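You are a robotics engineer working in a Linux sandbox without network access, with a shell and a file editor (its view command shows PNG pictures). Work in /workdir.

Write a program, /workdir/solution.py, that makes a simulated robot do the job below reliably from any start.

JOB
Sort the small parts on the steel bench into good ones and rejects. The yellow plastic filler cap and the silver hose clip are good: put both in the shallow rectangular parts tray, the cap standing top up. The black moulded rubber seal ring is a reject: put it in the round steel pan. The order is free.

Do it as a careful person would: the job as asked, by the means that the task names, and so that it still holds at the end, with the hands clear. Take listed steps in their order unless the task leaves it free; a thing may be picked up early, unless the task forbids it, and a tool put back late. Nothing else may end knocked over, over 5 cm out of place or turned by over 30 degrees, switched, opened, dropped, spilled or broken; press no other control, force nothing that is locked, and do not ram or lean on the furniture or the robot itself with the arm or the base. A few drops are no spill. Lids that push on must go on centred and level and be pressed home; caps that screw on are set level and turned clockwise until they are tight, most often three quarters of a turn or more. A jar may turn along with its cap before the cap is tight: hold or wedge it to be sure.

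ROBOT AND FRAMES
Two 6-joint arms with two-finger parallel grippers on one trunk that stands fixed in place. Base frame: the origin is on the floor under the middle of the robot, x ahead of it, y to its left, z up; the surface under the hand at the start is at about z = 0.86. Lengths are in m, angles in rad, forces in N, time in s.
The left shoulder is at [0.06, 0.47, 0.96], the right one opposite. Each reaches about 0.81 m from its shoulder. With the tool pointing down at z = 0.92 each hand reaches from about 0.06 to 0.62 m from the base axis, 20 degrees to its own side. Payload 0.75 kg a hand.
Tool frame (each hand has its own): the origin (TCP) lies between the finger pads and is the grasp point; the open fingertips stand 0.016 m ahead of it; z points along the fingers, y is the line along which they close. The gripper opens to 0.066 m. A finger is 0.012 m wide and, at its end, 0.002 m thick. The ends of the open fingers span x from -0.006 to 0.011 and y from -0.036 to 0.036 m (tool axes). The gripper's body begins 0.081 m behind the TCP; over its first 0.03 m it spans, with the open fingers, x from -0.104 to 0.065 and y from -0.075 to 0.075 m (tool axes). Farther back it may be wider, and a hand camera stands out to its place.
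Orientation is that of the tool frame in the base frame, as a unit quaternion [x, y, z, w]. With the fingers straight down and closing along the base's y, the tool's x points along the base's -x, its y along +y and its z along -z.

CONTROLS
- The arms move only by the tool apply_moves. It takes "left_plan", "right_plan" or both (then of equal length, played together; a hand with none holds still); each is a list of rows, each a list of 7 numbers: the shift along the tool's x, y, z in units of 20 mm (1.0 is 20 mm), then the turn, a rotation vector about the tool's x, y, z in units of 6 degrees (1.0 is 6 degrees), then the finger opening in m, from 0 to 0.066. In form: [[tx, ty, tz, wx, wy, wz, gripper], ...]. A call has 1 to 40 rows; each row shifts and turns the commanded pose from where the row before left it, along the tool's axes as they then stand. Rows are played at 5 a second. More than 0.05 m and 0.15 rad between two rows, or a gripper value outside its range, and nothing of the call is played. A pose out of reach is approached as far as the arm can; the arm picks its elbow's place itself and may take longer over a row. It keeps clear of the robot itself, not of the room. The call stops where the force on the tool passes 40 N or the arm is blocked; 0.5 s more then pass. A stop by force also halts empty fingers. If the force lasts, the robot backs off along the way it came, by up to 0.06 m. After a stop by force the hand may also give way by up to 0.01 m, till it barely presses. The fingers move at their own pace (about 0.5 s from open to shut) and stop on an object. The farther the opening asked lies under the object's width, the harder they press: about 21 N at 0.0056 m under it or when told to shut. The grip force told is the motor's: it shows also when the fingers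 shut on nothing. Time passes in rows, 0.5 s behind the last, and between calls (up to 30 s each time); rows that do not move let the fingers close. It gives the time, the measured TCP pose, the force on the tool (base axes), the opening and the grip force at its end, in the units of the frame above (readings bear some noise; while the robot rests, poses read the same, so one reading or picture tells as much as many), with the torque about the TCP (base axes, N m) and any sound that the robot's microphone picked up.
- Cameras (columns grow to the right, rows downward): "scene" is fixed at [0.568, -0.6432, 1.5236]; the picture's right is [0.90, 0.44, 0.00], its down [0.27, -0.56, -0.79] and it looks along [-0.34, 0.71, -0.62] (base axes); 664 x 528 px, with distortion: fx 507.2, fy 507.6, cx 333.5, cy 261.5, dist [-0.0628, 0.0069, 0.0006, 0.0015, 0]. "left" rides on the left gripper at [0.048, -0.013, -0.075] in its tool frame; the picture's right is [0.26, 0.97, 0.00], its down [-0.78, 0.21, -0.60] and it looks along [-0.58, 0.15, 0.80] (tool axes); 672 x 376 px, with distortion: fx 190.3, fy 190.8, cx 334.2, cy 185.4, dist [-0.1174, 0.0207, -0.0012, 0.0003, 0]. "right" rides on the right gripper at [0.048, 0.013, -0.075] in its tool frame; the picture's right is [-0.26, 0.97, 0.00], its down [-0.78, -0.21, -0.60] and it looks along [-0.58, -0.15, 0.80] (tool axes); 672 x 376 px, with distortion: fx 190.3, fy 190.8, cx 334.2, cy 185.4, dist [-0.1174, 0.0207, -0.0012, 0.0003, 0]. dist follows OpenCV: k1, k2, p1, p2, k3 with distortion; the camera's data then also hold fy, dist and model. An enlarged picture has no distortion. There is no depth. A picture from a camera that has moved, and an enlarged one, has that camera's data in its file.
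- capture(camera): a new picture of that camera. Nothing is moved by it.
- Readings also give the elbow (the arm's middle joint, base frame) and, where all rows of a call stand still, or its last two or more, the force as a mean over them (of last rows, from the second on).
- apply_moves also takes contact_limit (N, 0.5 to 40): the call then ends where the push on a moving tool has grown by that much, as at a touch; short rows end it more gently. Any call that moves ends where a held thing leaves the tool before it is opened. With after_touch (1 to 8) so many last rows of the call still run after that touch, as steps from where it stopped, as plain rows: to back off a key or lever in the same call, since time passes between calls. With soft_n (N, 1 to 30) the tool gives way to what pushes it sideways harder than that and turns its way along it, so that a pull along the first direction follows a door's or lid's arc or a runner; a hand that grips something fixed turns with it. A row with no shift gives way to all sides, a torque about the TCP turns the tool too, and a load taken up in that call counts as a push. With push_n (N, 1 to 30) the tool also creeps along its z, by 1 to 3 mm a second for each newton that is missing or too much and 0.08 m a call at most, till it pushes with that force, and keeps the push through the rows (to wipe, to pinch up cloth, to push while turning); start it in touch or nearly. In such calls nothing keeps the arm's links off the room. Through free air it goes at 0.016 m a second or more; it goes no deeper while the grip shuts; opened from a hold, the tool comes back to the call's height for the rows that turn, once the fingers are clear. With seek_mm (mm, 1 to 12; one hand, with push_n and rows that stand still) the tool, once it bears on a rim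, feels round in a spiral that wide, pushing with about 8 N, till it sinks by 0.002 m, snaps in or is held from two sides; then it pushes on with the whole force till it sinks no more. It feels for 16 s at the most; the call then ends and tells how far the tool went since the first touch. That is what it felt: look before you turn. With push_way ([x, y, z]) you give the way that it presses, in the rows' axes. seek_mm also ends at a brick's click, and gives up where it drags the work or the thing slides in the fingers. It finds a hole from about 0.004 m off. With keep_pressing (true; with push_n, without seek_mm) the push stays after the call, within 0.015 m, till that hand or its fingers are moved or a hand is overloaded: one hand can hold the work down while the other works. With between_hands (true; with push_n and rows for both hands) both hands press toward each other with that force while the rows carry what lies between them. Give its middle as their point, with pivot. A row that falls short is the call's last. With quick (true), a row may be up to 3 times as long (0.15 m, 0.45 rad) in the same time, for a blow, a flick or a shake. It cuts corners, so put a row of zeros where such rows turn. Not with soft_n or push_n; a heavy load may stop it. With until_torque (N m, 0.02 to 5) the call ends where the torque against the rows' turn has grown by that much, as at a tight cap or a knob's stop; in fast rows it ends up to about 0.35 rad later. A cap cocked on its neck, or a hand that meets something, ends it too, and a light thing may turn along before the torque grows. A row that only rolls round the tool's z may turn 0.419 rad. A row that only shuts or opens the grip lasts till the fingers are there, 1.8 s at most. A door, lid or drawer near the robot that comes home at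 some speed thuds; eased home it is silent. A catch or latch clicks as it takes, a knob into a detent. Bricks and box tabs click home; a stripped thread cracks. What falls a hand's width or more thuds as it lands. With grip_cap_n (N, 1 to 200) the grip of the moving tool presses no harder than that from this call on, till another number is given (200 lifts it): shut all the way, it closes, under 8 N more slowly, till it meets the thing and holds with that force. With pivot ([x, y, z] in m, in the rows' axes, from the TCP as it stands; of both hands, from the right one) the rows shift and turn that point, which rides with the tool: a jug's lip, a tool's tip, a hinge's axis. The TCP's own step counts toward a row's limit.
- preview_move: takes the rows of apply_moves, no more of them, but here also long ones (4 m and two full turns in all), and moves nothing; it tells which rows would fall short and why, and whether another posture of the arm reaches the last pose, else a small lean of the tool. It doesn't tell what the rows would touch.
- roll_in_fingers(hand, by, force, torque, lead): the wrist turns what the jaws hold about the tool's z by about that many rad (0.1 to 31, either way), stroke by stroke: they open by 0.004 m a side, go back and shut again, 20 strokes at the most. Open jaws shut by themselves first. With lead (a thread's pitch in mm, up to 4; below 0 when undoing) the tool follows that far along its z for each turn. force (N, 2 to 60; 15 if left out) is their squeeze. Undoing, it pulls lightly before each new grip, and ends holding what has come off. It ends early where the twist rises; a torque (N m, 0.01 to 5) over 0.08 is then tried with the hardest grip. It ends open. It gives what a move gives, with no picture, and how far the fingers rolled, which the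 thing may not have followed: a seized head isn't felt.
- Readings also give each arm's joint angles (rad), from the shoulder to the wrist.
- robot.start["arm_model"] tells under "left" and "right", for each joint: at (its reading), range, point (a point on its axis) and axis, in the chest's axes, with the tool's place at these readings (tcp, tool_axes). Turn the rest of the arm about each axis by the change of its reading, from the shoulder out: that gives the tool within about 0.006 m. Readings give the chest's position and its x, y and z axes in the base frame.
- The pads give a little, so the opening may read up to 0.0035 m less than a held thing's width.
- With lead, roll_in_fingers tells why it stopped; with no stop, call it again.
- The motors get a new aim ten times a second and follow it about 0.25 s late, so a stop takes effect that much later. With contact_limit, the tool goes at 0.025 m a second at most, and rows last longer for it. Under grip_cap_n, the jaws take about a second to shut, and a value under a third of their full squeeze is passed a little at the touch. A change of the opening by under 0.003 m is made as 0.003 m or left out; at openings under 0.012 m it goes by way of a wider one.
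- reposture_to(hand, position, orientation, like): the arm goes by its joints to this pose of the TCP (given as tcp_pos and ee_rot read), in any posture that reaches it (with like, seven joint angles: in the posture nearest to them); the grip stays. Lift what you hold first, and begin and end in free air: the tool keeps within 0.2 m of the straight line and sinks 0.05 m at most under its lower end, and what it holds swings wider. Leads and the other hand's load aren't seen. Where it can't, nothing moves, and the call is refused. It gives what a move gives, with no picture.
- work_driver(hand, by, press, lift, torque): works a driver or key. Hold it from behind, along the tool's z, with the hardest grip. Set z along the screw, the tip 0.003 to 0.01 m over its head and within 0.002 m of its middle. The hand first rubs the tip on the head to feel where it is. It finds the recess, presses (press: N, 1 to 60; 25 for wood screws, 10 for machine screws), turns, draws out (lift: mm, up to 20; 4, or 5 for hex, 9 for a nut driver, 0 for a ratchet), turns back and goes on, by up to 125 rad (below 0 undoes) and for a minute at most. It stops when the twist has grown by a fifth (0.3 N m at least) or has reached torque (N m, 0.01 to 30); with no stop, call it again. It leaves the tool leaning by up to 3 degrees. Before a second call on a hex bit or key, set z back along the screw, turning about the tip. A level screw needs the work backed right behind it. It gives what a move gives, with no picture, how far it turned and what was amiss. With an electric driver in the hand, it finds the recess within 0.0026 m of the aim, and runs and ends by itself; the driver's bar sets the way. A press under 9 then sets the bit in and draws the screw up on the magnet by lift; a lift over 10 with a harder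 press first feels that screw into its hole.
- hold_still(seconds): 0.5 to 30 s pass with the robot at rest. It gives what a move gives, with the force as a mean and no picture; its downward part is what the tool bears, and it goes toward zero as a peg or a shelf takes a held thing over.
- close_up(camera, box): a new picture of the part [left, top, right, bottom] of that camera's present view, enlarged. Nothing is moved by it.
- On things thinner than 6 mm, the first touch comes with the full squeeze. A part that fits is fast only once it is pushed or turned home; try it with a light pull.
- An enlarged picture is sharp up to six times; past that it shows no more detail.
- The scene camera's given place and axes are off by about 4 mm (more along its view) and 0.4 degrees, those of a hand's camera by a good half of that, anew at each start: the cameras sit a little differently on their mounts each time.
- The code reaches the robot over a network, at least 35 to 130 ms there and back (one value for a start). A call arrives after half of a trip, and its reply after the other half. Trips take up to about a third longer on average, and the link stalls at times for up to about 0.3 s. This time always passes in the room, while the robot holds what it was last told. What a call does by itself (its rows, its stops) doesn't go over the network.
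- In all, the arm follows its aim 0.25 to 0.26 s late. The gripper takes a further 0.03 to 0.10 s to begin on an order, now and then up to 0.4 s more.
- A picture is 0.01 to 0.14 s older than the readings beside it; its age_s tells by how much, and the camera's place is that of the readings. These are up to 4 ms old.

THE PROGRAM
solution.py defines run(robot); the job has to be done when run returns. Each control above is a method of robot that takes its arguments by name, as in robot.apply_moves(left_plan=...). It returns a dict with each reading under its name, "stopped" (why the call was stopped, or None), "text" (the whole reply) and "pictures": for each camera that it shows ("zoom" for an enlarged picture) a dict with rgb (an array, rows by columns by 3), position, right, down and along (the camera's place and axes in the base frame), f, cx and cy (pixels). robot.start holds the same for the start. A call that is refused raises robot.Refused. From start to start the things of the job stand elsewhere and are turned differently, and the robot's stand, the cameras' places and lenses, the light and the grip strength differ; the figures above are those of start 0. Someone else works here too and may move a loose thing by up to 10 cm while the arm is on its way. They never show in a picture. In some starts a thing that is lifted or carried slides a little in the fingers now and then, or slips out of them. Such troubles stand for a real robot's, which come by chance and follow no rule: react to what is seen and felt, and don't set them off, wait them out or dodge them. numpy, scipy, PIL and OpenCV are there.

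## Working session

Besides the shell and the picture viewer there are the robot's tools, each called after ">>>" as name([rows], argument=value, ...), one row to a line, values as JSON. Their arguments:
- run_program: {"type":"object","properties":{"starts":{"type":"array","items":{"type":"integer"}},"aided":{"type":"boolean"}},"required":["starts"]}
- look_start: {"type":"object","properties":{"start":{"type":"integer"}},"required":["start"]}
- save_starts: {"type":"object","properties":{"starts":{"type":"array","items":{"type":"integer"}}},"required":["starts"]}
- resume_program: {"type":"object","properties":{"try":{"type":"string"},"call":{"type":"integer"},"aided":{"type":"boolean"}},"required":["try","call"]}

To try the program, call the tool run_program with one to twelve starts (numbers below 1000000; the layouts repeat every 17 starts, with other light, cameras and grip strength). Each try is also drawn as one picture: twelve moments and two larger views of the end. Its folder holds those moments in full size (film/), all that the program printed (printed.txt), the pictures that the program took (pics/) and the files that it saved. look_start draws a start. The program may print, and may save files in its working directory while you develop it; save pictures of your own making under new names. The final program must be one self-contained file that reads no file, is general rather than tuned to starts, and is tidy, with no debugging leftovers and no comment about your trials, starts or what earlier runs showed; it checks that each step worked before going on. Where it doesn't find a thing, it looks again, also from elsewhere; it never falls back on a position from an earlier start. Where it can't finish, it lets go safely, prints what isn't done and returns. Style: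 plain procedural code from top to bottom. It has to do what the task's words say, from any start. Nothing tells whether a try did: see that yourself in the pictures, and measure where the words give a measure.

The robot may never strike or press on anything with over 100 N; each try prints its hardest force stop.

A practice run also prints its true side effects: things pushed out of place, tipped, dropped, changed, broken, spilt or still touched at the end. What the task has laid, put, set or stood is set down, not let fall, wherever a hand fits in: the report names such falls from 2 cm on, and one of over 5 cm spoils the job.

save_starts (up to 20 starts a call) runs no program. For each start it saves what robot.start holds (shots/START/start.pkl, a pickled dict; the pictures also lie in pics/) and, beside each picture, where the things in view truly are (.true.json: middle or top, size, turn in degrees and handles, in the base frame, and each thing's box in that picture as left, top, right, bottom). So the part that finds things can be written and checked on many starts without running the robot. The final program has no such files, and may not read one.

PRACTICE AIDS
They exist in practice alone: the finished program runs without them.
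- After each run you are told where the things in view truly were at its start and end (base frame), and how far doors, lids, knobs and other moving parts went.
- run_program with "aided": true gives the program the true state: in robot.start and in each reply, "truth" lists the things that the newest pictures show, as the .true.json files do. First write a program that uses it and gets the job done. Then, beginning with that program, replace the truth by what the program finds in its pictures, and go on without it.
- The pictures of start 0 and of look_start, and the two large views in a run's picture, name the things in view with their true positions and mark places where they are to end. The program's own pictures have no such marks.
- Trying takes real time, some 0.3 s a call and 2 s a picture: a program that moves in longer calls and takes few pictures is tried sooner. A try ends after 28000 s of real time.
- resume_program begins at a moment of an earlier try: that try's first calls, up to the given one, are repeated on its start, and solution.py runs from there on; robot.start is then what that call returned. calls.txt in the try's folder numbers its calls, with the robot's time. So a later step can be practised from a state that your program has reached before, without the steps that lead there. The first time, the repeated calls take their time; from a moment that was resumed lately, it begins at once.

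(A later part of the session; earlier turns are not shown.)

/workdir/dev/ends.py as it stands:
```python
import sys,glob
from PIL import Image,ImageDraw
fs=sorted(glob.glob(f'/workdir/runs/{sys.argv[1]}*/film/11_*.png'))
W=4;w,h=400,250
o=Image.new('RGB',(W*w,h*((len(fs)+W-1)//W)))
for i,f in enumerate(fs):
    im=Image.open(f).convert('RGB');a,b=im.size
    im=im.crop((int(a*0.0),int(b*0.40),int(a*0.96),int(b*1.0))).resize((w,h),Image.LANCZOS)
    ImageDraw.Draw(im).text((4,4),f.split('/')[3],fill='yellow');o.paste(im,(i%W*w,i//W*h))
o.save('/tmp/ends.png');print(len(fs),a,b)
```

>>> run_program(starts=[2025,2026,2027,2028,2029,2030,2031,2032,2033,2034,2035,2036])

```text
start 2025: the program ran to its end; ended at 147 s after 137 calls; force stops 0; side effects: none; picture: runs/035_start2025/film.png
truly, at the start (base frame, m): oil filler cap middle [0.38, 0.12, 0.873], turned -90.0 degrees; parts tray top [0.57, 0.12, 0.863], turned -90.0 degrees; 36 mm hose clip middle [0.392, -0.059, 0.866], turned 108.0 degrees; 72 mm oil seal middle [0.332, 0.206, 0.865], turned -142.0 degrees; drip pan middle [0.409, 0.472, 0.893], turned -69.0 degrees; parts tray middle [0.57, 0.12, 0.875], turned -90.0 degrees; fitting bench bushes drawer middle [0.392, 0.21, 0.721], slid to 0.0 (shut 0.0, open 0.288); combination spanner middle [0.58, 0.459, 0.864], turned -96.0 degrees
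truly, at the end (base frame, m): oil filler cap middle [0.563, 0.181, 0.876], turned -48.0 degrees; parts tray top [0.566, 0.126, 0.863], turned -90.0 degrees; 36 mm hose clip middle [0.559, 0.104, 0.869], turned 179.0 degrees; 72 mm oil seal middle [0.417, 0.462, 0.869], turned -96.0 degrees; drip pan middle [0.405, 0.475, 0.893], turned -69.0 degrees; combination spanner middle [0.58, 0.459, 0.864], turned -96.0 degrees
truly, parts that move: fitting bench bushes drawer slides from 0 (shut) to 288 (open) mm: 0 at the start, 0 to 0 on the way, 0 at the end; fitting bench springs drawer slides from 0 (shut) to 288 (open) mm: 0 at the start, 0 to 0 on the way, 0 at the end; valve spring retainer slides from 0 (shut) to 18 (open) mm: -0 at the start, -0 to -0 on the way, -0 at the end
Done: the cap and the clip are in the tray, the seal is in the pan.

start 2026: the program ran to its end; ended at 192 s after 171 calls; force stops 0; side effects: none; picture: runs/035_start2026/film.png
truly, at the start (base frame, m): oil filler cap middle [0.33, -0.18, 0.873], turned -90.0 degrees; parts tray top [0.52, -0.18, 0.863], turned -90.0 degrees; 36 mm hose clip middle [0.262, -0.186, 0.866], turned 66.0 degrees; 72 mm oil seal middle [0.296, -0.076, 0.865], turned -162.0 degrees; drip pan middle [0.342, 0.138, 0.893], turned -162.0 degrees; sponge middle [0.52, -0.35, 0.876]; combination spanner middle [0.53, 0.159, 0.864], turned -96.0 degrees; parts tray middle [0.52, -0.18, 0.875], turned -90.0 degrees; fitting bench bushes drawer middle [0.342, -0.09, 0.721], slid to 0.0 (shut 0.0, open 0.288); wrench socket middle [0.65, 0.08, 0.879], turned -90.0 degrees
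truly, at the end (base frame, m): oil filler cap middle [0.532, -0.228, 0.876], turned 164.0 degrees; parts tray top [0.523, -0.179, 0.863], turned -89.0 degrees; 36 mm hose clip middle [0.52, -0.133, 0.869], turned 3.0 degrees; 72 mm oil seal middle [0.339, 0.12, 0.869], turned -178.0 degrees; drip pan middle [0.345, 0.14, 0.893], turned -162.0 degrees; sponge middle [0.52, -0.35, 0.876]
truly, parts that move: fitting bench bushes drawer slides from 0 (shut) to 288 (open) mm: 0 at the start, 0 to 0 on the way, 0 at the end; fitting bench sockets drawer slides from 0 (shut) to 288 (open) mm: 0 at the start, 0 to 0 on the way, 0 at the end; valve spring retainer slides from 0 (shut) to 18 (open) mm: -0 at the start, -0 to -0 on the way, -0 at the end
Done: the cap and the clip are in the tray, the seal is in the pan.

start 2027: the program ran to its end; ended at 143 s after 147 calls; force stops 1, the hardest at 40 N; side effects: none; picture: runs/035_start2027/film.png
truly, at the start (base frame, m): oil filler cap middle [0.43, -0.03, 0.873], turned -90.0 degrees; parts tray top [0.62, -0.03, 0.863], turned -90.0 degrees; 36 mm hose clip middle [0.448, -0.162, 0.866], turned -158.0 degrees; 72 mm oil seal middle [0.401, 0.071, 0.865], turned -150.0 degrees; drip pan middle [0.45, 0.279, 0.893], turned 89.0 degrees; combination spanner middle [0.63, 0.309, 0.864], turned -96.0 degrees; parts tray middle [0.62, -0.03, 0.875], turned -90.0 degrees; fitting bench bushes drawer middle [0.442, 0.06, 0.721], slid to 0.0 (shut 0.0, open 0.288); sponge middle [0.62, -0.2, 0.876]
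truly, at the end (base frame, m): oil filler cap middle [0.642, -0.069, 0.876], turned -101.0 degrees; parts tray top [0.62, -0.033, 0.863], turned -90.0 degrees; 36 mm hose clip middle [0.604, -0.103, 0.869], turned 171.0 degrees; 72 mm oil seal middle [0.449, 0.257, 0.869], turned -120.0 degrees; drip pan middle [0.447, 0.275, 0.893], turned 89.0 degrees
truly, parts that move: fitting bench bushes drawer slides from 0 (shut) to 288 (open) mm: 0 at the start, 0 to 0 on the way, 0 at the end; fitting bench springs drawer slides from 0 (shut) to 288 (open) mm: 0 at the start, 0 to 0 on the way, 0 at the end; valve spring retainer slides from 0 (shut) to 18 (open) mm: -0 at the start, -0 to -0 on the way, -0 at the end; fitting bench sockets drawer slides from 0 (shut) to 288 (open) mm: 0 at the start, 0 to 0 on the way, 0 at the end
Done: the cap and the clip are in the tray, the seal is in the pan.

start 2028: the program ran to its end; ended at 156 s after 141 calls; force stops 0; side effects: none; picture: runs/035_start2028/film.png
truly, at the start (base frame, m): oil filler cap middle [0.38, 0.07, 0.873], turned -90.0 degrees; parts tray top [0.57, 0.07, 0.863], turned -90.0 degrees; 36 mm hose clip middle [0.36, -0.068, 0.866], turned 71.0 degrees; 72 mm oil seal middle [0.326, 0.199, 0.865], turned 97.0 degrees; drip pan middle [0.433, 0.476, 0.893], turned 111.0 degrees; combination spanner middle [0.58, 0.409, 0.864], turned -96.0 degrees; parts tray middle [0.57, 0.07, 0.875], turned -90.0 degrees; fitting bench bushes drawer middle [0.392, 0.16, 0.721], slid to 0.0 (shut 0.0, open 0.288); wrench socket middle [0.7, 0.33, 0.879], turned -90.0 degrees
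truly, at the end (base frame, m): oil filler cap middle [0.55, 0.123, 0.876], turned -29.0 degrees; parts tray top [0.566, 0.065, 0.863], turned -90.0 degrees; 36 mm hose clip middle [0.569, 0.058, 0.869], turned 105.0 degrees; 72 mm oil seal middle [0.431, 0.486, 0.869], turned 131.0 degrees; drip pan middle [0.429, 0.471, 0.893], turned 110.0 degrees; combination spanner middle [0.58, 0.409, 0.864], turned -96.0 degrees
truly, parts that move: fitting bench bushes drawer slides from 0 (shut) to 288 (open) mm: 0 at the start, 0 to 0 on the way, 0 at the end; fitting bench springs drawer slides from 0 (shut) to 288 (open) mm: 0 at the start, 0 to 0 on the way, 0 at the end; valve spring retainer slides from 0 (shut) to 18 (open) mm: -0 at the start, -0 to -0 on the way, -0 at the end
Done: the cap and the clip are in the tray, the seal is in the pan.

start 2029: the program ran to its end; ended at 142 s after 140 calls; force stops 0; side effects: none; picture: runs/035_start2029/film.png
truly, at the start (base frame, m): oil filler cap middle [0.33, -0.18, 0.873], turned -90.0 degrees; parts tray top [0.52, -0.18, 0.863], turned -90.0 degrees; 36 mm hose clip middle [0.389, -0.314, 0.866], turned 156.0 degrees; 72 mm oil seal middle [0.353, -0.073, 0.865], turned 61.0 degrees; drip pan middle [0.34, 0.214, 0.893], turned -58.0 degrees; sponge middle [0.52, -0.35, 0.876]; parts tray middle [0.52, -0.18, 0.875], turned -90.0 degrees; combination spanner middle [0.53, 0.159, 0.864], turned -96.0 degrees; fitting bench bushes drawer middle [0.342, -0.09, 0.721], slid to 0.0 (shut 0.0, open 0.288); wrench socket middle [0.65, 0.08, 0.879], turned -90.0 degrees
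truly, at the end (base frame, m): oil filler cap middle [0.496, -0.148, 0.876], turned -138.0 degrees; parts tray top [0.516, -0.175, 0.863], turned -90.0 degrees; 36 mm hose clip middle [0.51, -0.223, 0.869], turned -99.0 degrees; 72 mm oil seal middle [0.366, 0.218, 0.869], turned 114.0 degrees; drip pan middle [0.34, 0.213, 0.893], turned -58.0 degrees; sponge middle [0.52, -0.35, 0.876]
truly, parts that move: fitting bench bushes drawer slides from 0 (shut) to 288 (open) mm: 0 at the start, 0 to 0 on the way, 0 at the end; fitting bench sockets drawer slides from 0 (shut) to 288 (open) mm: 0 at the start, 0 to 0 on the way, 0 at the end; valve spring retainer slides from 0 (shut) to 18 (open) mm: -0 at the start, -0 to -0 on the way, -0 at the end
Done: the cap and the clip are in the tray, the seal is in the pan.

start 2030: the program ran to its end; ended at 167 s after 158 calls; force stops 0; side effects: none; picture: runs/035_start2030/film.png
truly, at the start (base frame, m): oil filler cap middle [0.43, -0.03, 0.873], turned -90.0 degrees; parts tray top [0.62, -0.03, 0.863], turned -90.0 degrees; 36 mm hose clip middle [0.469, -0.19, 0.866], turned 28.0 degrees; 72 mm oil seal middle [0.428, 0.082, 0.865], turned -127.0 degrees; drip pan middle [0.464, 0.28, 0.893], turned -90.0 degrees; combination spanner middle [0.63, 0.309, 0.864], turned -96.0 degrees; fitting bench bushes drawer middle [0.442, 0.06, 0.721], slid to 0.0 (shut 0.0, open 0.288); parts tray middle [0.62, -0.03, 0.875], turned -90.0 degrees
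truly, at the end (base frame, m): oil filler cap middle [0.649, -0.045, 0.876], turned -89.0 degrees; parts tray top [0.619, -0.035, 0.863], turned -90.0 degrees; 36 mm hose clip middle [0.608, -0.101, 0.869], turned -4.0 degrees; 72 mm oil seal middle [0.457, 0.297, 0.869], turned -69.0 degrees; drip pan middle [0.461, 0.278, 0.893], turned -90.0 degrees
truly, parts that move: fitting bench bushes drawer slides from 0 (shut) to 288 (open) mm: 0 at the start, 0 to 0 on the way, 0 at the end; fitting bench springs drawer slides from 0 (shut) to 288 (open) mm: 0 at the start, 0 to 0 on the way, 0 at the end; valve spring retainer slides from 0 (shut) to 18 (open) mm: -0 at the start, -0 to -0 on the way, -0 at the end; fitting bench sockets drawer slides from 0 (shut) to 288 (open) mm: 0 at the start, 0 to 0 on the way, 0 at the end
Done: the cap and the clip are in the tray, the seal is in the pan.

start 2031: the program ran to its end; ended at 180 s after 174 calls; force stops 1, the hardest at 40 N; side effects: none; picture: runs/035_start2031/film.png
truly, at the start (base frame, m): oil filler cap middle [0.43, -0.08, 0.873], turned -90.0 degrees; parts tray top [0.62, -0.08, 0.863], turned -90.0 degrees; 36 mm hose clip middle [0.349, -0.125, 0.866], turned -110.0 degrees; 72 mm oil seal middle [0.397, 0.023, 0.865], turned 97.0 degrees; drip pan middle [0.449, 0.231, 0.893], turned 37.0 degrees; fitting bench bushes drawer middle [0.442, 0.01, 0.721], slid to 0.0 (shut 0.0, open 0.288); parts tray middle [0.62, -0.08, 0.875], turned -90.0 degrees
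truly, at the end (base frame, m): oil filler cap middle [0.643, -0.091, 0.876], turned -86.0 degrees; parts tray top [0.62, -0.082, 0.863], turned -90.0 degrees; 36 mm hose clip middle [0.606, -0.14, 0.869], turned -179.0 degrees; 72 mm oil seal middle [0.466, 0.235, 0.869], turned 134.0 degrees; drip pan middle [0.448, 0.23, 0.893], turned 36.0 degrees
truly, parts that move: fitting bench bushes drawer slides from 0 (shut) to 288 (open) mm: 0 at the start, 0 to 0 on the way, 0 at the end; fitting bench sockets drawer slides from 0 (shut) to 288 (open) mm: 0 at the start, 0 to 0 on the way, 0 at the end; fitting bench springs drawer slides from 0 (shut) to 288 (open) mm: 0 at the start, 0 to 0 on the way, 0 at the end
Done: the cap and the clip are in the tray, the seal is in the pan.

start 2032: the program ran to its end; ended at 181 s after 167 calls; force stops 0; side effects: none; picture: runs/035_start2032/film.png
truly, at the start (base frame, m): oil filler cap middle [0.33, -0.08, 0.873], turned -90.0 degrees; parts tray top [0.52, -0.08, 0.863], turned -90.0 degrees; 36 mm hose clip middle [0.4, -0.271, 0.866], turned -158.0 degrees; 72 mm oil seal middle [0.35, 0.049, 0.865], turned 36.0 degrees; drip pan middle [0.4, 0.277, 0.893], turned -7.0 degrees; sponge middle [0.52, -0.25, 0.876]; parts tray middle [0.52, -0.08, 0.875], turned -90.0 degrees; combination spanner middle [0.53, 0.259, 0.864], turned -96.0 degrees; fitting bench bushes drawer middle [0.342, 0.01, 0.721], slid to 0.0 (shut 0.0, open 0.288)
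truly, at the end (base frame, m): oil filler cap middle [0.5, -0.137, 0.876], turned -155.0 degrees; parts tray top [0.517, -0.083, 0.863], turned -90.0 degrees; 36 mm hose clip middle [0.522, -0.072, 0.869], turned -141.0 degrees; 72 mm oil seal middle [0.4, 0.26, 0.869], turned 79.0 degrees; drip pan middle [0.4, 0.277, 0.893], turned -7.0 degrees; 62 mm ball bearing middle [0.59, 0.4, 0.869], turned -90.0 degrees
truly, parts that move: fitting bench bushes drawer slides from 0 (shut) to 288 (open) mm: 0 at the start, 0 to 0 on the way, 0 at the end; fitting bench sockets drawer slides from 0 (shut) to 288 (open) mm: 0 at the start, 0 to 0 on the way, 0 at the end; fitting bench springs drawer slides from 0 (shut) to 288 (open) mm: 0 at the start, 0 to 0 on the way, 0 at the end; valve spring retainer slides from 0 (shut) to 18 (open) mm: -0 at the start, -0 to -0 on the way, -0 at the end
Done: the cap and the clip are in the tray, the seal is in the pan.

start 2033: the program ran to its end; ended at 142 s after 135 calls; force stops 0; side effects: none; picture: runs/035_start2033/film.png
truly, at the start (base frame, m): oil filler cap middle [0.38, 0.07, 0.873], turned -90.0 degrees; parts tray top [0.57, 0.07, 0.863], turned -90.0 degrees; 36 mm hose clip middle [0.416, -0.062, 0.866], turned 83.0 degrees; 72 mm oil seal middle [0.428, 0.161, 0.865], turned 168.0 degrees; drip pan middle [0.429, 0.465, 0.893], turned -33.0 degrees; combination spanner middle [0.58, 0.409, 0.864], turned -96.0 degrees; parts tray middle [0.57, 0.07, 0.875], turned -90.0 degrees; fitting bench bushes drawer middle [0.392, 0.16, 0.721], slid to 0.0 (shut 0.0, open 0.288); wrench socket middle [0.7, 0.33, 0.879], turned -90.0 degrees; 62 mm ball bearing middle [0.64, 0.55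, 0.869], turned -90.0 degrees
truly, at the end (base frame, m): oil filler cap middle [0.553, 0.124, 0.876], turned -30.0 degrees; parts tray top [0.57, 0.069, 0.863], turned -90.0 degrees; 36 mm hose clip middle [0.571, 0.061, 0.869], turned 91.0 degrees; drip pan middle [0.429, 0.463, 0.893], turned -33.0 degrees; combination spanner middle [0.58, 0.409, 0.864], turned -96.0 degrees
truly, parts that move: fitting bench bushes drawer slides from 0 (shut) to 288 (open) mm: 0 at the start, 0 to 0 on the way, 0 at the end; fitting bench springs drawer slides from 0 (shut) to 288 (open) mm: 0 at the start, 0 to 0 on the way, 0 at the end; valve spring retainer slides from 0 (shut) to 18 (open) mm: -0 at the start, -0 to -0 on the way, -0 at the end; fitting bench sockets drawer slides from 0 (shut) to 288 (open) mm: 0 at the start, 0 to 0 on the way, 0 at the end; fitting bench nuts drawer slides from 0 (shut) to 288 (open) mm: 0 at the start, 0 to 0 on the way, 0 at the end
Done: the cap and the clip are in the tray, the seal is in the pan.

start 2034: the program ran to its end; ended at 190 s after 176 calls; force stops 0; side effects: none; picture: runs/035_start2034/film.png
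truly, at the start (base frame, m): oil filler cap middle [0.33, -0.08, 0.873], turned -90.0 degrees; parts tray top [0.52, -0.08, 0.863], turned -90.0 degrees; 36 mm hose clip middle [0.299, -0.197, 0.866], turned -131.0 degrees; 72 mm oil seal middle [0.344, 0.039, 0.865], turned -39.0 degrees; drip pan middle [0.371, 0.334, 0.893], turned 107.0 degrees; parts tray middle [0.52, -0.08, 0.875], turned -90.0 degrees; sponge middle [0.52, -0.25, 0.876]; combination spanner middle [0.53, 0.259, 0.864], turned -96.0 degrees; fitting bench bushes drawer middle [0.342, 0.01, 0.721], slid to 0.0 (shut 0.0, open 0.288); wrench socket middle [0.65, 0.18, 0.879], turned -90.0 degrees
truly, at the end (base frame, m): oil filler cap middle [0.506, -0.132, 0.876], turned -149.0 degrees; parts tray top [0.516, -0.081, 0.863], turned -90.0 degrees; 36 mm hose clip middle [0.517, -0.062, 0.869], turned -148.0 degrees; 72 mm oil seal middle [0.364, 0.314, 0.869], turned -25.0 degrees; drip pan middle [0.366, 0.33, 0.893], turned 107.0 degrees; 62 mm ball bearing middle [0.59, 0.4, 0.869], turned -90.0 degrees
truly, parts that move: fitting bench bushes drawer slides from 0 (shut) to 288 (open) mm: 0 at the start, 0 to 0 on the way, 0 at the end; fitting bench sockets drawer slides from 0 (shut) to 288 (open) mm: 0 at the start, 0 to 0 on the way, 0 at the end; fitting bench springs drawer slides from 0 (shut) to 288 (open) mm: 0 at the start, 0 to 0 on the way, 0 at the end; valve spring retainer slides from 0 (shut) to 18 (open) mm: -0 at the start, -0 to -0 on the way, -0 at the end
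Done: the cap and the clip are in the tray, the seal is in the pan.

start 2035: the program ran to its end; ended at 175 s after 152 calls; force stops 0; side effects: none; picture: runs/035_start2035/film.png
truly, at the start (base frame, m): oil filler cap middle [0.33, -0.08, 0.873], turned -90.0 degrees; parts tray top [0.52, -0.08, 0.863], turned -90.0 degrees; 36 mm hose clip middle [0.26, -0.138, 0.866], turned -65.0 degrees; 72 mm oil seal middle [0.31, 0.009, 0.865], turned -124.0 degrees; drip pan middle [0.311, 0.156, 0.893], turned -87.0 degrees; parts tray middle [0.52, -0.08, 0.875], turned -90.0 degrees; sponge middle [0.52, -0.25, 0.876]; combination spanner middle [0.53, 0.259, 0.864], turned -96.0 degrees; fitting bench bushes drawer middle [0.342, 0.01, 0.721], slid to 0.0 (shut 0.0, open 0.288)
truly, at the end (base frame, m): oil filler cap middle [0.501, -0.127, 0.876], turned -152.0 degrees; parts tray top [0.521, -0.078, 0.863], turned -90.0 degrees; 36 mm hose clip middle [0.543, -0.073, 0.869], turned -122.0 degrees; 72 mm oil seal middle [0.335, 0.16, 0.869], turned -150.0 degrees; drip pan middle [0.311, 0.156, 0.893], turned -87.0 degrees; 62 mm ball bearing middle [0.59, 0.4, 0.869], turned -90.0 degrees
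truly, parts that move: fitting bench bushes drawer slides from 0 (shut) to 288 (open) mm: 0 at the start, 0 to 0 on the way, 0 at the end; fitting bench sockets drawer slides from 0 (shut) to 288 (open) mm: 0 at the start, 0 to 0 on the way, 0 at the end; fitting bench springs drawer slides from 0 (shut) to 288 (open) mm: 0 at the start, 0 to 0 on the way, 0 at the end; valve spring retainer slides from 0 (shut) to 18 (open) mm: -0 at the start, -0 to -0 on the way, -0 at the end
Done: the cap and the clip are in the tray, the seal is in the pan.

start 2036: the program ran to its end; ended at 139 s after 143 calls; force stops 0; side effects: none; picture: runs/035_start2036/film.png
truly, at the start (base frame, m): oil filler cap middle [0.33, 0.07, 0.873], turned -90.0 degrees; parts tray top [0.52, 0.07, 0.863], turned -90.0 degrees; 36 mm hose clip middle [0.391, 0.092, 0.866], turned -176.0 degrees; 72 mm oil seal middle [0.29, 0.178, 0.865], turned 139.0 degrees; drip pan middle [0.354, 0.353, 0.893], turned 95.0 degrees; combination spanner middle [0.53, 0.409, 0.864], turned -96.0 degrees; wrench socket middle [0.65, 0.33, 0.879], turned -90.0 degrees; parts tray middle [0.52, 0.07, 0.875], turned -90.0 degrees; 62 mm ball bearing middle [0.59, 0.55, 0.869], turned -90.0 degrees; valve spring retainer middle [0.69, 0.44, 0.899], slid to -0.0 (shut 0.0, open 0.018)
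truly, at the end (base frame, m): oil filler cap middle [0.512, 0.12, 0.876], turned -80.0 degrees; parts tray top [0.523, 0.073, 0.863], turned -90.0 degrees; 36 mm hose clip middle [0.535, 0.057, 0.869], turned 113.0 degrees; 72 mm oil seal middle [0.357, 0.335, 0.869], turned 175.0 degrees; drip pan middle [0.354, 0.358, 0.893], turned 96.0 degrees; combination spanner middle [0.53, 0.409, 0.864], turned -96.0 degrees; 62 mm ball bearing middle [0.59, 0.55, 0.869], turned -90.0 degrees
truly, parts that move: valve spring retainer slides from 0 (shut) to 18 (open) mm: -0 at the start, -0 to -0 on the way, -0 at the end; fitting bench springs drawer slides from 0 (shut) to 288 (open) mm: 0 at the start, 0 to 0 on the way, 0 at the end
Done: the cap and the clip are in the tray, the seal is in the pan.
```

```bash
cd /workdir; python dev/ends.py 035; for d in runs/023_* runs/035_*; do echo -n "${d##*start} "; awk '{printf "%s ", substr($4,1,2)}' $d/calls.txt | sed 's/ap /./g; s/ca /C/g; s/cl /z/g' | python -c "
import sys,re
s=sys.stdin.read()
rounds=re.split(r'Cz{4,}',s)[1:-1]
print([ 'ok' if re.search(r'\.C\.+(Cz|C\.)',r) else 'moves%d'%max(map(len,re.findall(r'\.+',r))) for r in rounds])"; done; ls runs/035_start2033/pics | grep png | tr '\n' ' '
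```

```text
12 640 400
2013 ['ok', 'ok', 'ok']
2014 ['ok', 'moves6', 'ok', 'ok']
2015 ['ok', 'ok', 'ok']
2016 ['moves6', 'ok', 'ok', 'moves17', 'ok']
2017 ['moves6', 'ok', 'ok', 'ok']
2018 ['moves5', 'ok', 'moves4', 'ok', 'ok']
2019 ['moves16', 'ok', 'ok', 'moves18', 'moves16', 'ok']
2020 ['moves6', 'ok', 'ok', 'ok']
2021 ['ok', 'ok', 'ok']
2022 ['ok', 'ok', 'ok']
2023 ['moves5', 'ok', 'ok', 'ok']
2024 ['ok', 'ok', 'moves4', 'ok']
2025 ['ok', 'ok', 'ok']
2026 ['moves12', 'ok', 'ok', 'ok']
2027 ['ok', 'ok', 'ok']
2028 ['ok', 'ok', 'ok']
2029 ['ok', 'ok', 'ok']
2030 ['moves6', 'ok', 'ok', 'ok']
2031 ['moves6', 'ok', 'ok', 'ok']
2032 ['moves6', 'ok', 'ok', 'ok']
2033 ['ok', 'ok', 'ok']
2034 ['moves9', 'ok', 'moves4', 'ok', 'ok']
2035 ['ok', 'moves4', 'ok', 'ok']
2036 ['ok', 'ok', 'ok']
000_left.png 000_right.png 000_scene.png 003_scene.png 004_zoom.png 005_zoom.png 006_zoom.png 007_zoom.png 010_left.png 011_zoom.png 013_left.png 014_zoom.png 030_scene.png 047_left.png 048_zoom.png 052_scene.png 053_zoom.png 054_zoom.png 055_zoom.png 056_zoom.png 057_zoom.png 058_zoom.png 059_zoom.png 062_left.png 064_zoom.png 066_left.png 067_zoom.png 084_scene.png 098_left.png 099_zoom.png 102_scene.png 103_zoom.png 104_zoom.png 105_zoom.png 106_zoom.png 107_zoom.png 108_zoom.png 111_left.png 112_zoom.png 114_left.png 115_zoom.png 130_scene.png 143_left.png 144_zoom.png 148_scene.png 149_zoom.png 150_zoom.png 151_zoom.png 152_zoom.png 153_zoom.png 154_zoom.png 
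```

View /tmp/ends.png

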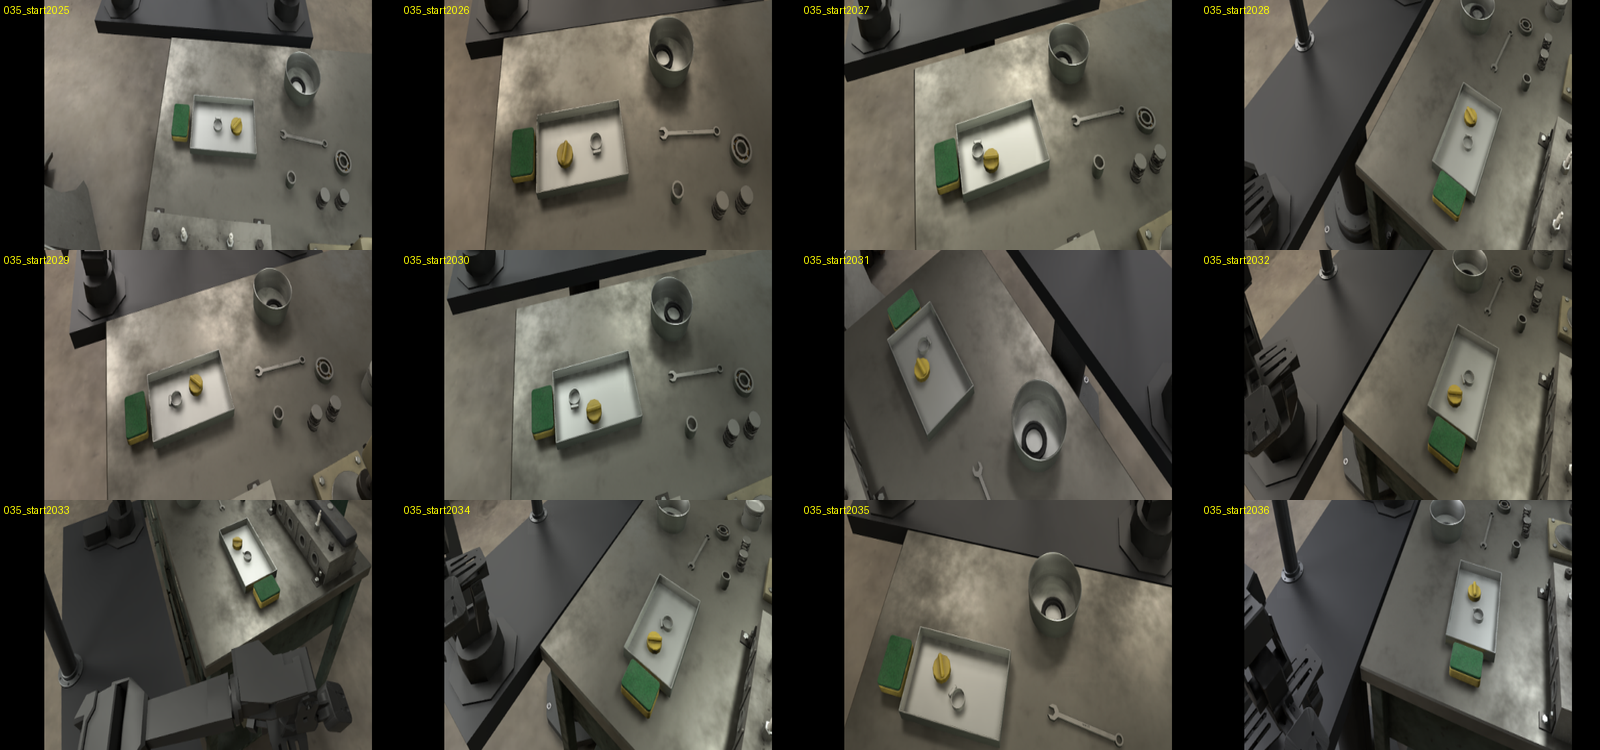

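View /workdir/runs/035_start2033/film.png

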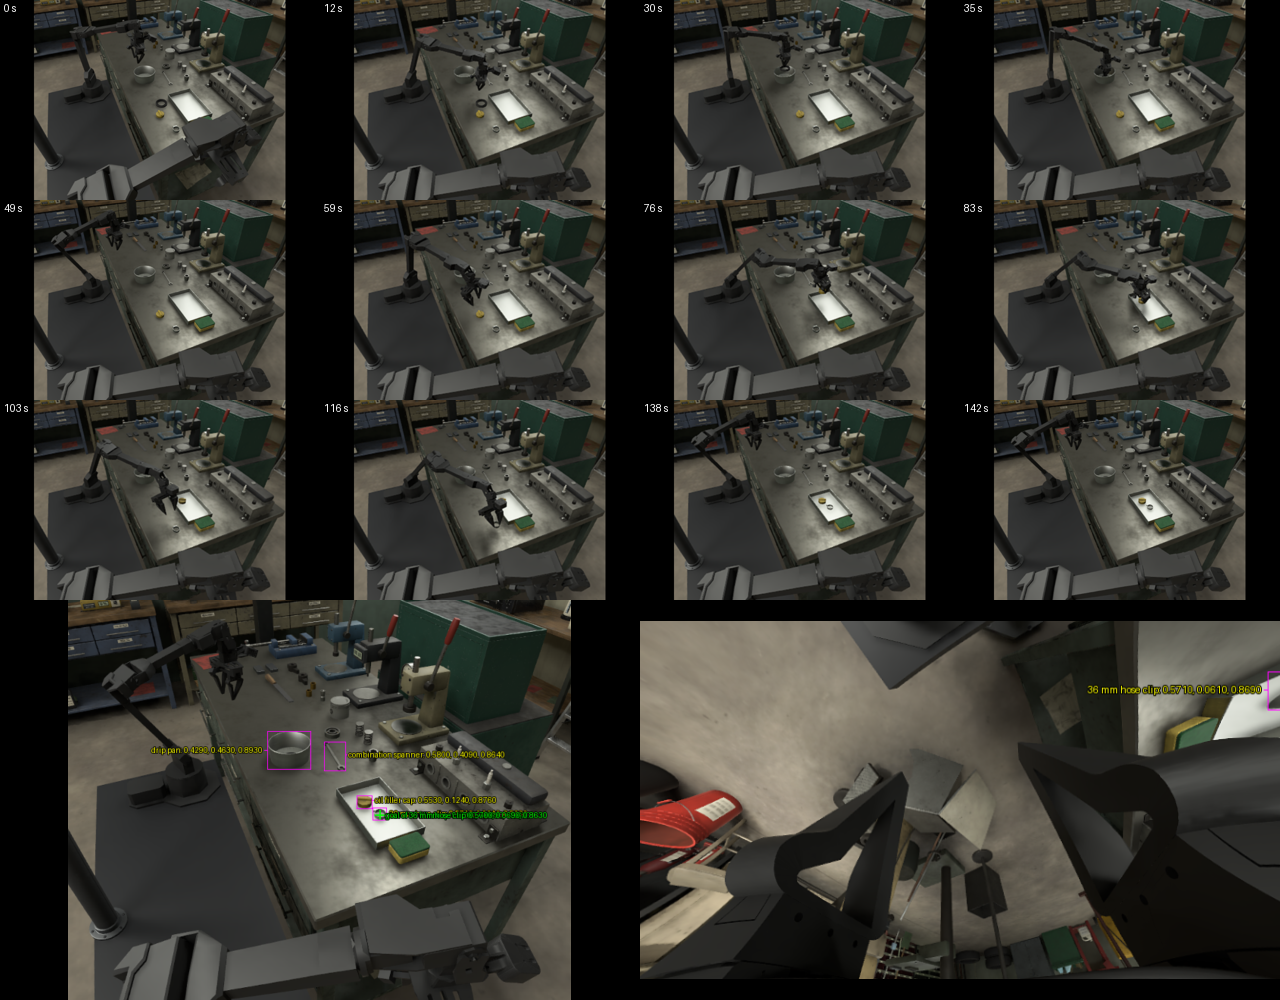

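```bash
cd /workdir; python - <<'E'
from PIL import Image
a=Image.open('runs/035_start2033/pics/047_left.png');b=Image.open('runs/035_start2033/pics/048_zoom.png');b.thumbnail((500,376))
o=Image.new('RGB',(1180,376));o.paste(a,(0,0));o.paste(b,(676,0));o.save('/tmp/a.png')
E
for s in 2026 2034; do awk '{d=$2-p;p=$2; if (NR>=8&&NR<=32) printf "%s:%s(%.1f) ", $1, substr($4,1,2), d}' runs/035_start$s/calls.txt; echo; done; cmp solution.py dev/safe3.py && cmp solution.py runs/035_start2036/solution.py && echo "final file is the tested one"
```

```text
8:cl(0.6) 9:cl(0.3) 10:ap(6.0) 11:ca(0.1) 12:cl(0.2) 13:ap(1.4) 14:ap(0.8) 15:ca(0.2) 16:cl(0.1) 17:ap(1.5) 18:ap(1.0) 19:ap(0.9) 20:ap(0.8) 21:ap(0.8) 22:ap(0.9) 23:ap(0.8) 24:ap(1.5) 25:ap(1.5) 26:ap(1.0) 27:ap(0.8) 28:ap(2.8) 29:ca(0.1) 30:ap(2.3) 31:ap(1.4) 32:ap(1.4) 
8:cl(0.5) 9:ap(5.0) 10:ca(0.1) 11:cl(0.1) 12:ap(1.7) 13:ap(0.7) 14:ca(0.1) 15:cl(0.1) 16:ap(1.2) 17:ap(0.8) 18:ap(1.0) 19:ap(1.4) 20:ap(1.3) 21:ap(1.0) 22:ap(1.0) 23:ap(1.0) 24:ap(3.0) 25:ca(0.1) 26:cl(2.8) 27:cl(0.3) 28:cl(0.4) 29:cl(0.4) 30:cl(0.5) 31:ap(5.7) 32:ca(0.1) 
final file is the tested one
```

View /tmp/a.png

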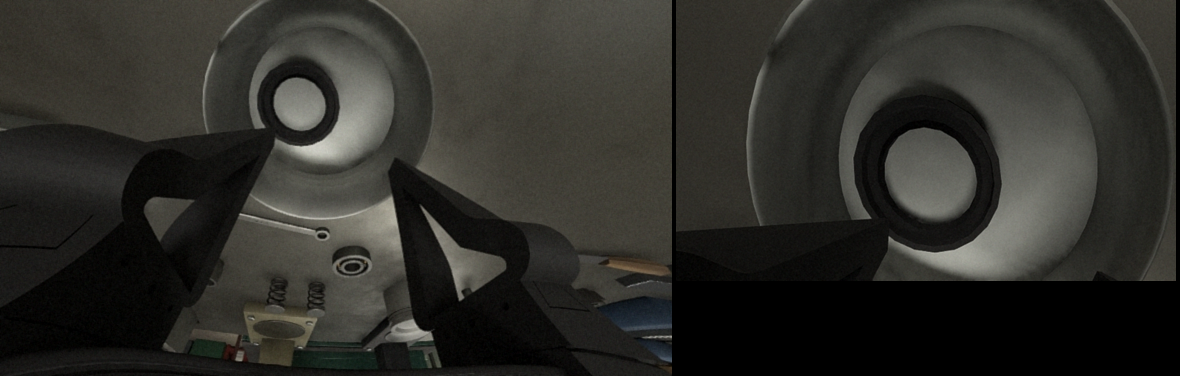

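```bash
cd /workdir; awk '{d=$2-p;p=$2; if (NR>=28&&NR<=50) printf "%s:%s@%s(%.1f) ", $1, substr($4,1,2), $2, d}' runs/035_start2026/calls.txt; echo; python - <<'E'
from PIL import Image,ImageDraw
import glob
f=sorted(glob.glob('runs/035_start2026/pics/*_scene.png'))[1:5];g=sorted(glob.glob('runs/035_start2034/pics/*_scene.png'))[1:3]
o=Image.new('RGB',(1500,800))
for i,p in enumerate(f+g):
    im=Image.open(p).crop((130,170,630,528)).resize((500,358));ImageDraw.Draw(im).text((4,4),p[9:],fill='yellow');o.paste(im,(i%3*500,i//3*400))
o.save('/tmp/a.png')
E
```

```text
28:ap@34.2(2.8) 29:ca@34.3(0.1) 30:ap@36.6(2.3) 31:ap@38.0(1.4) 32:ap@39.4(1.4) 33:ap@40.3(0.9) 34:ap@41.3(1.0) 35:ap@44.5(3.2) 36:ca@44.7(0.2) 37:cl@47.7(3.0) 38:cl@48.0(0.3) 39:cl@48.5(0.5) 40:cl@49.1(0.6) 41:cl@49.8(0.7) 42:cl@50.1(0.3) 43:ap@56.5(6.4) 44:ca@56.6(0.1) 45:cl@56.7(0.1) 46:ap@58.2(1.5) 47:ca@58.4(0.2) 48:cl@58.5(0.1) 49:ap@60.2(1.7) 50:ap@61.2(1.0) 
```

View /tmp/a.png

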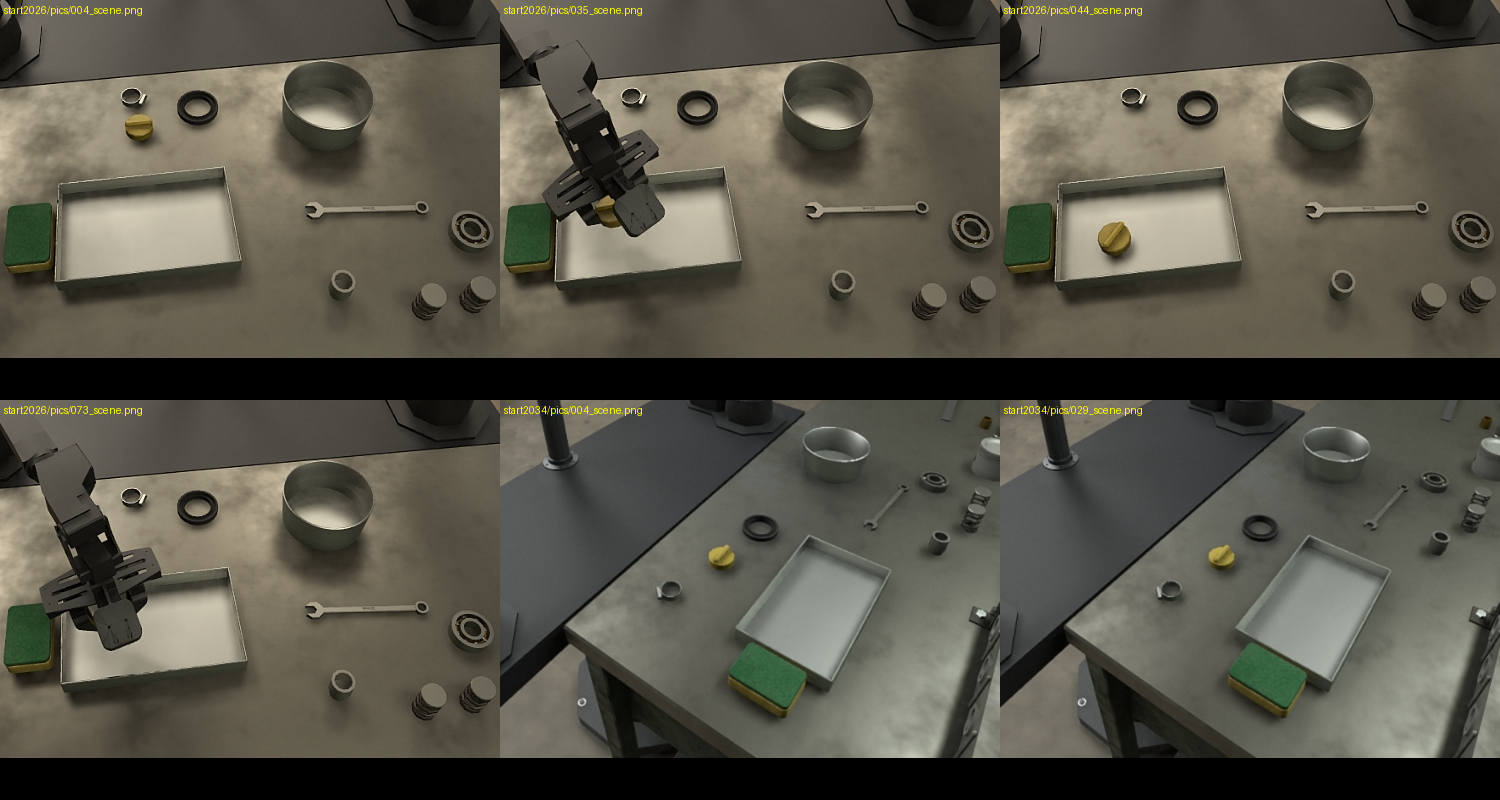

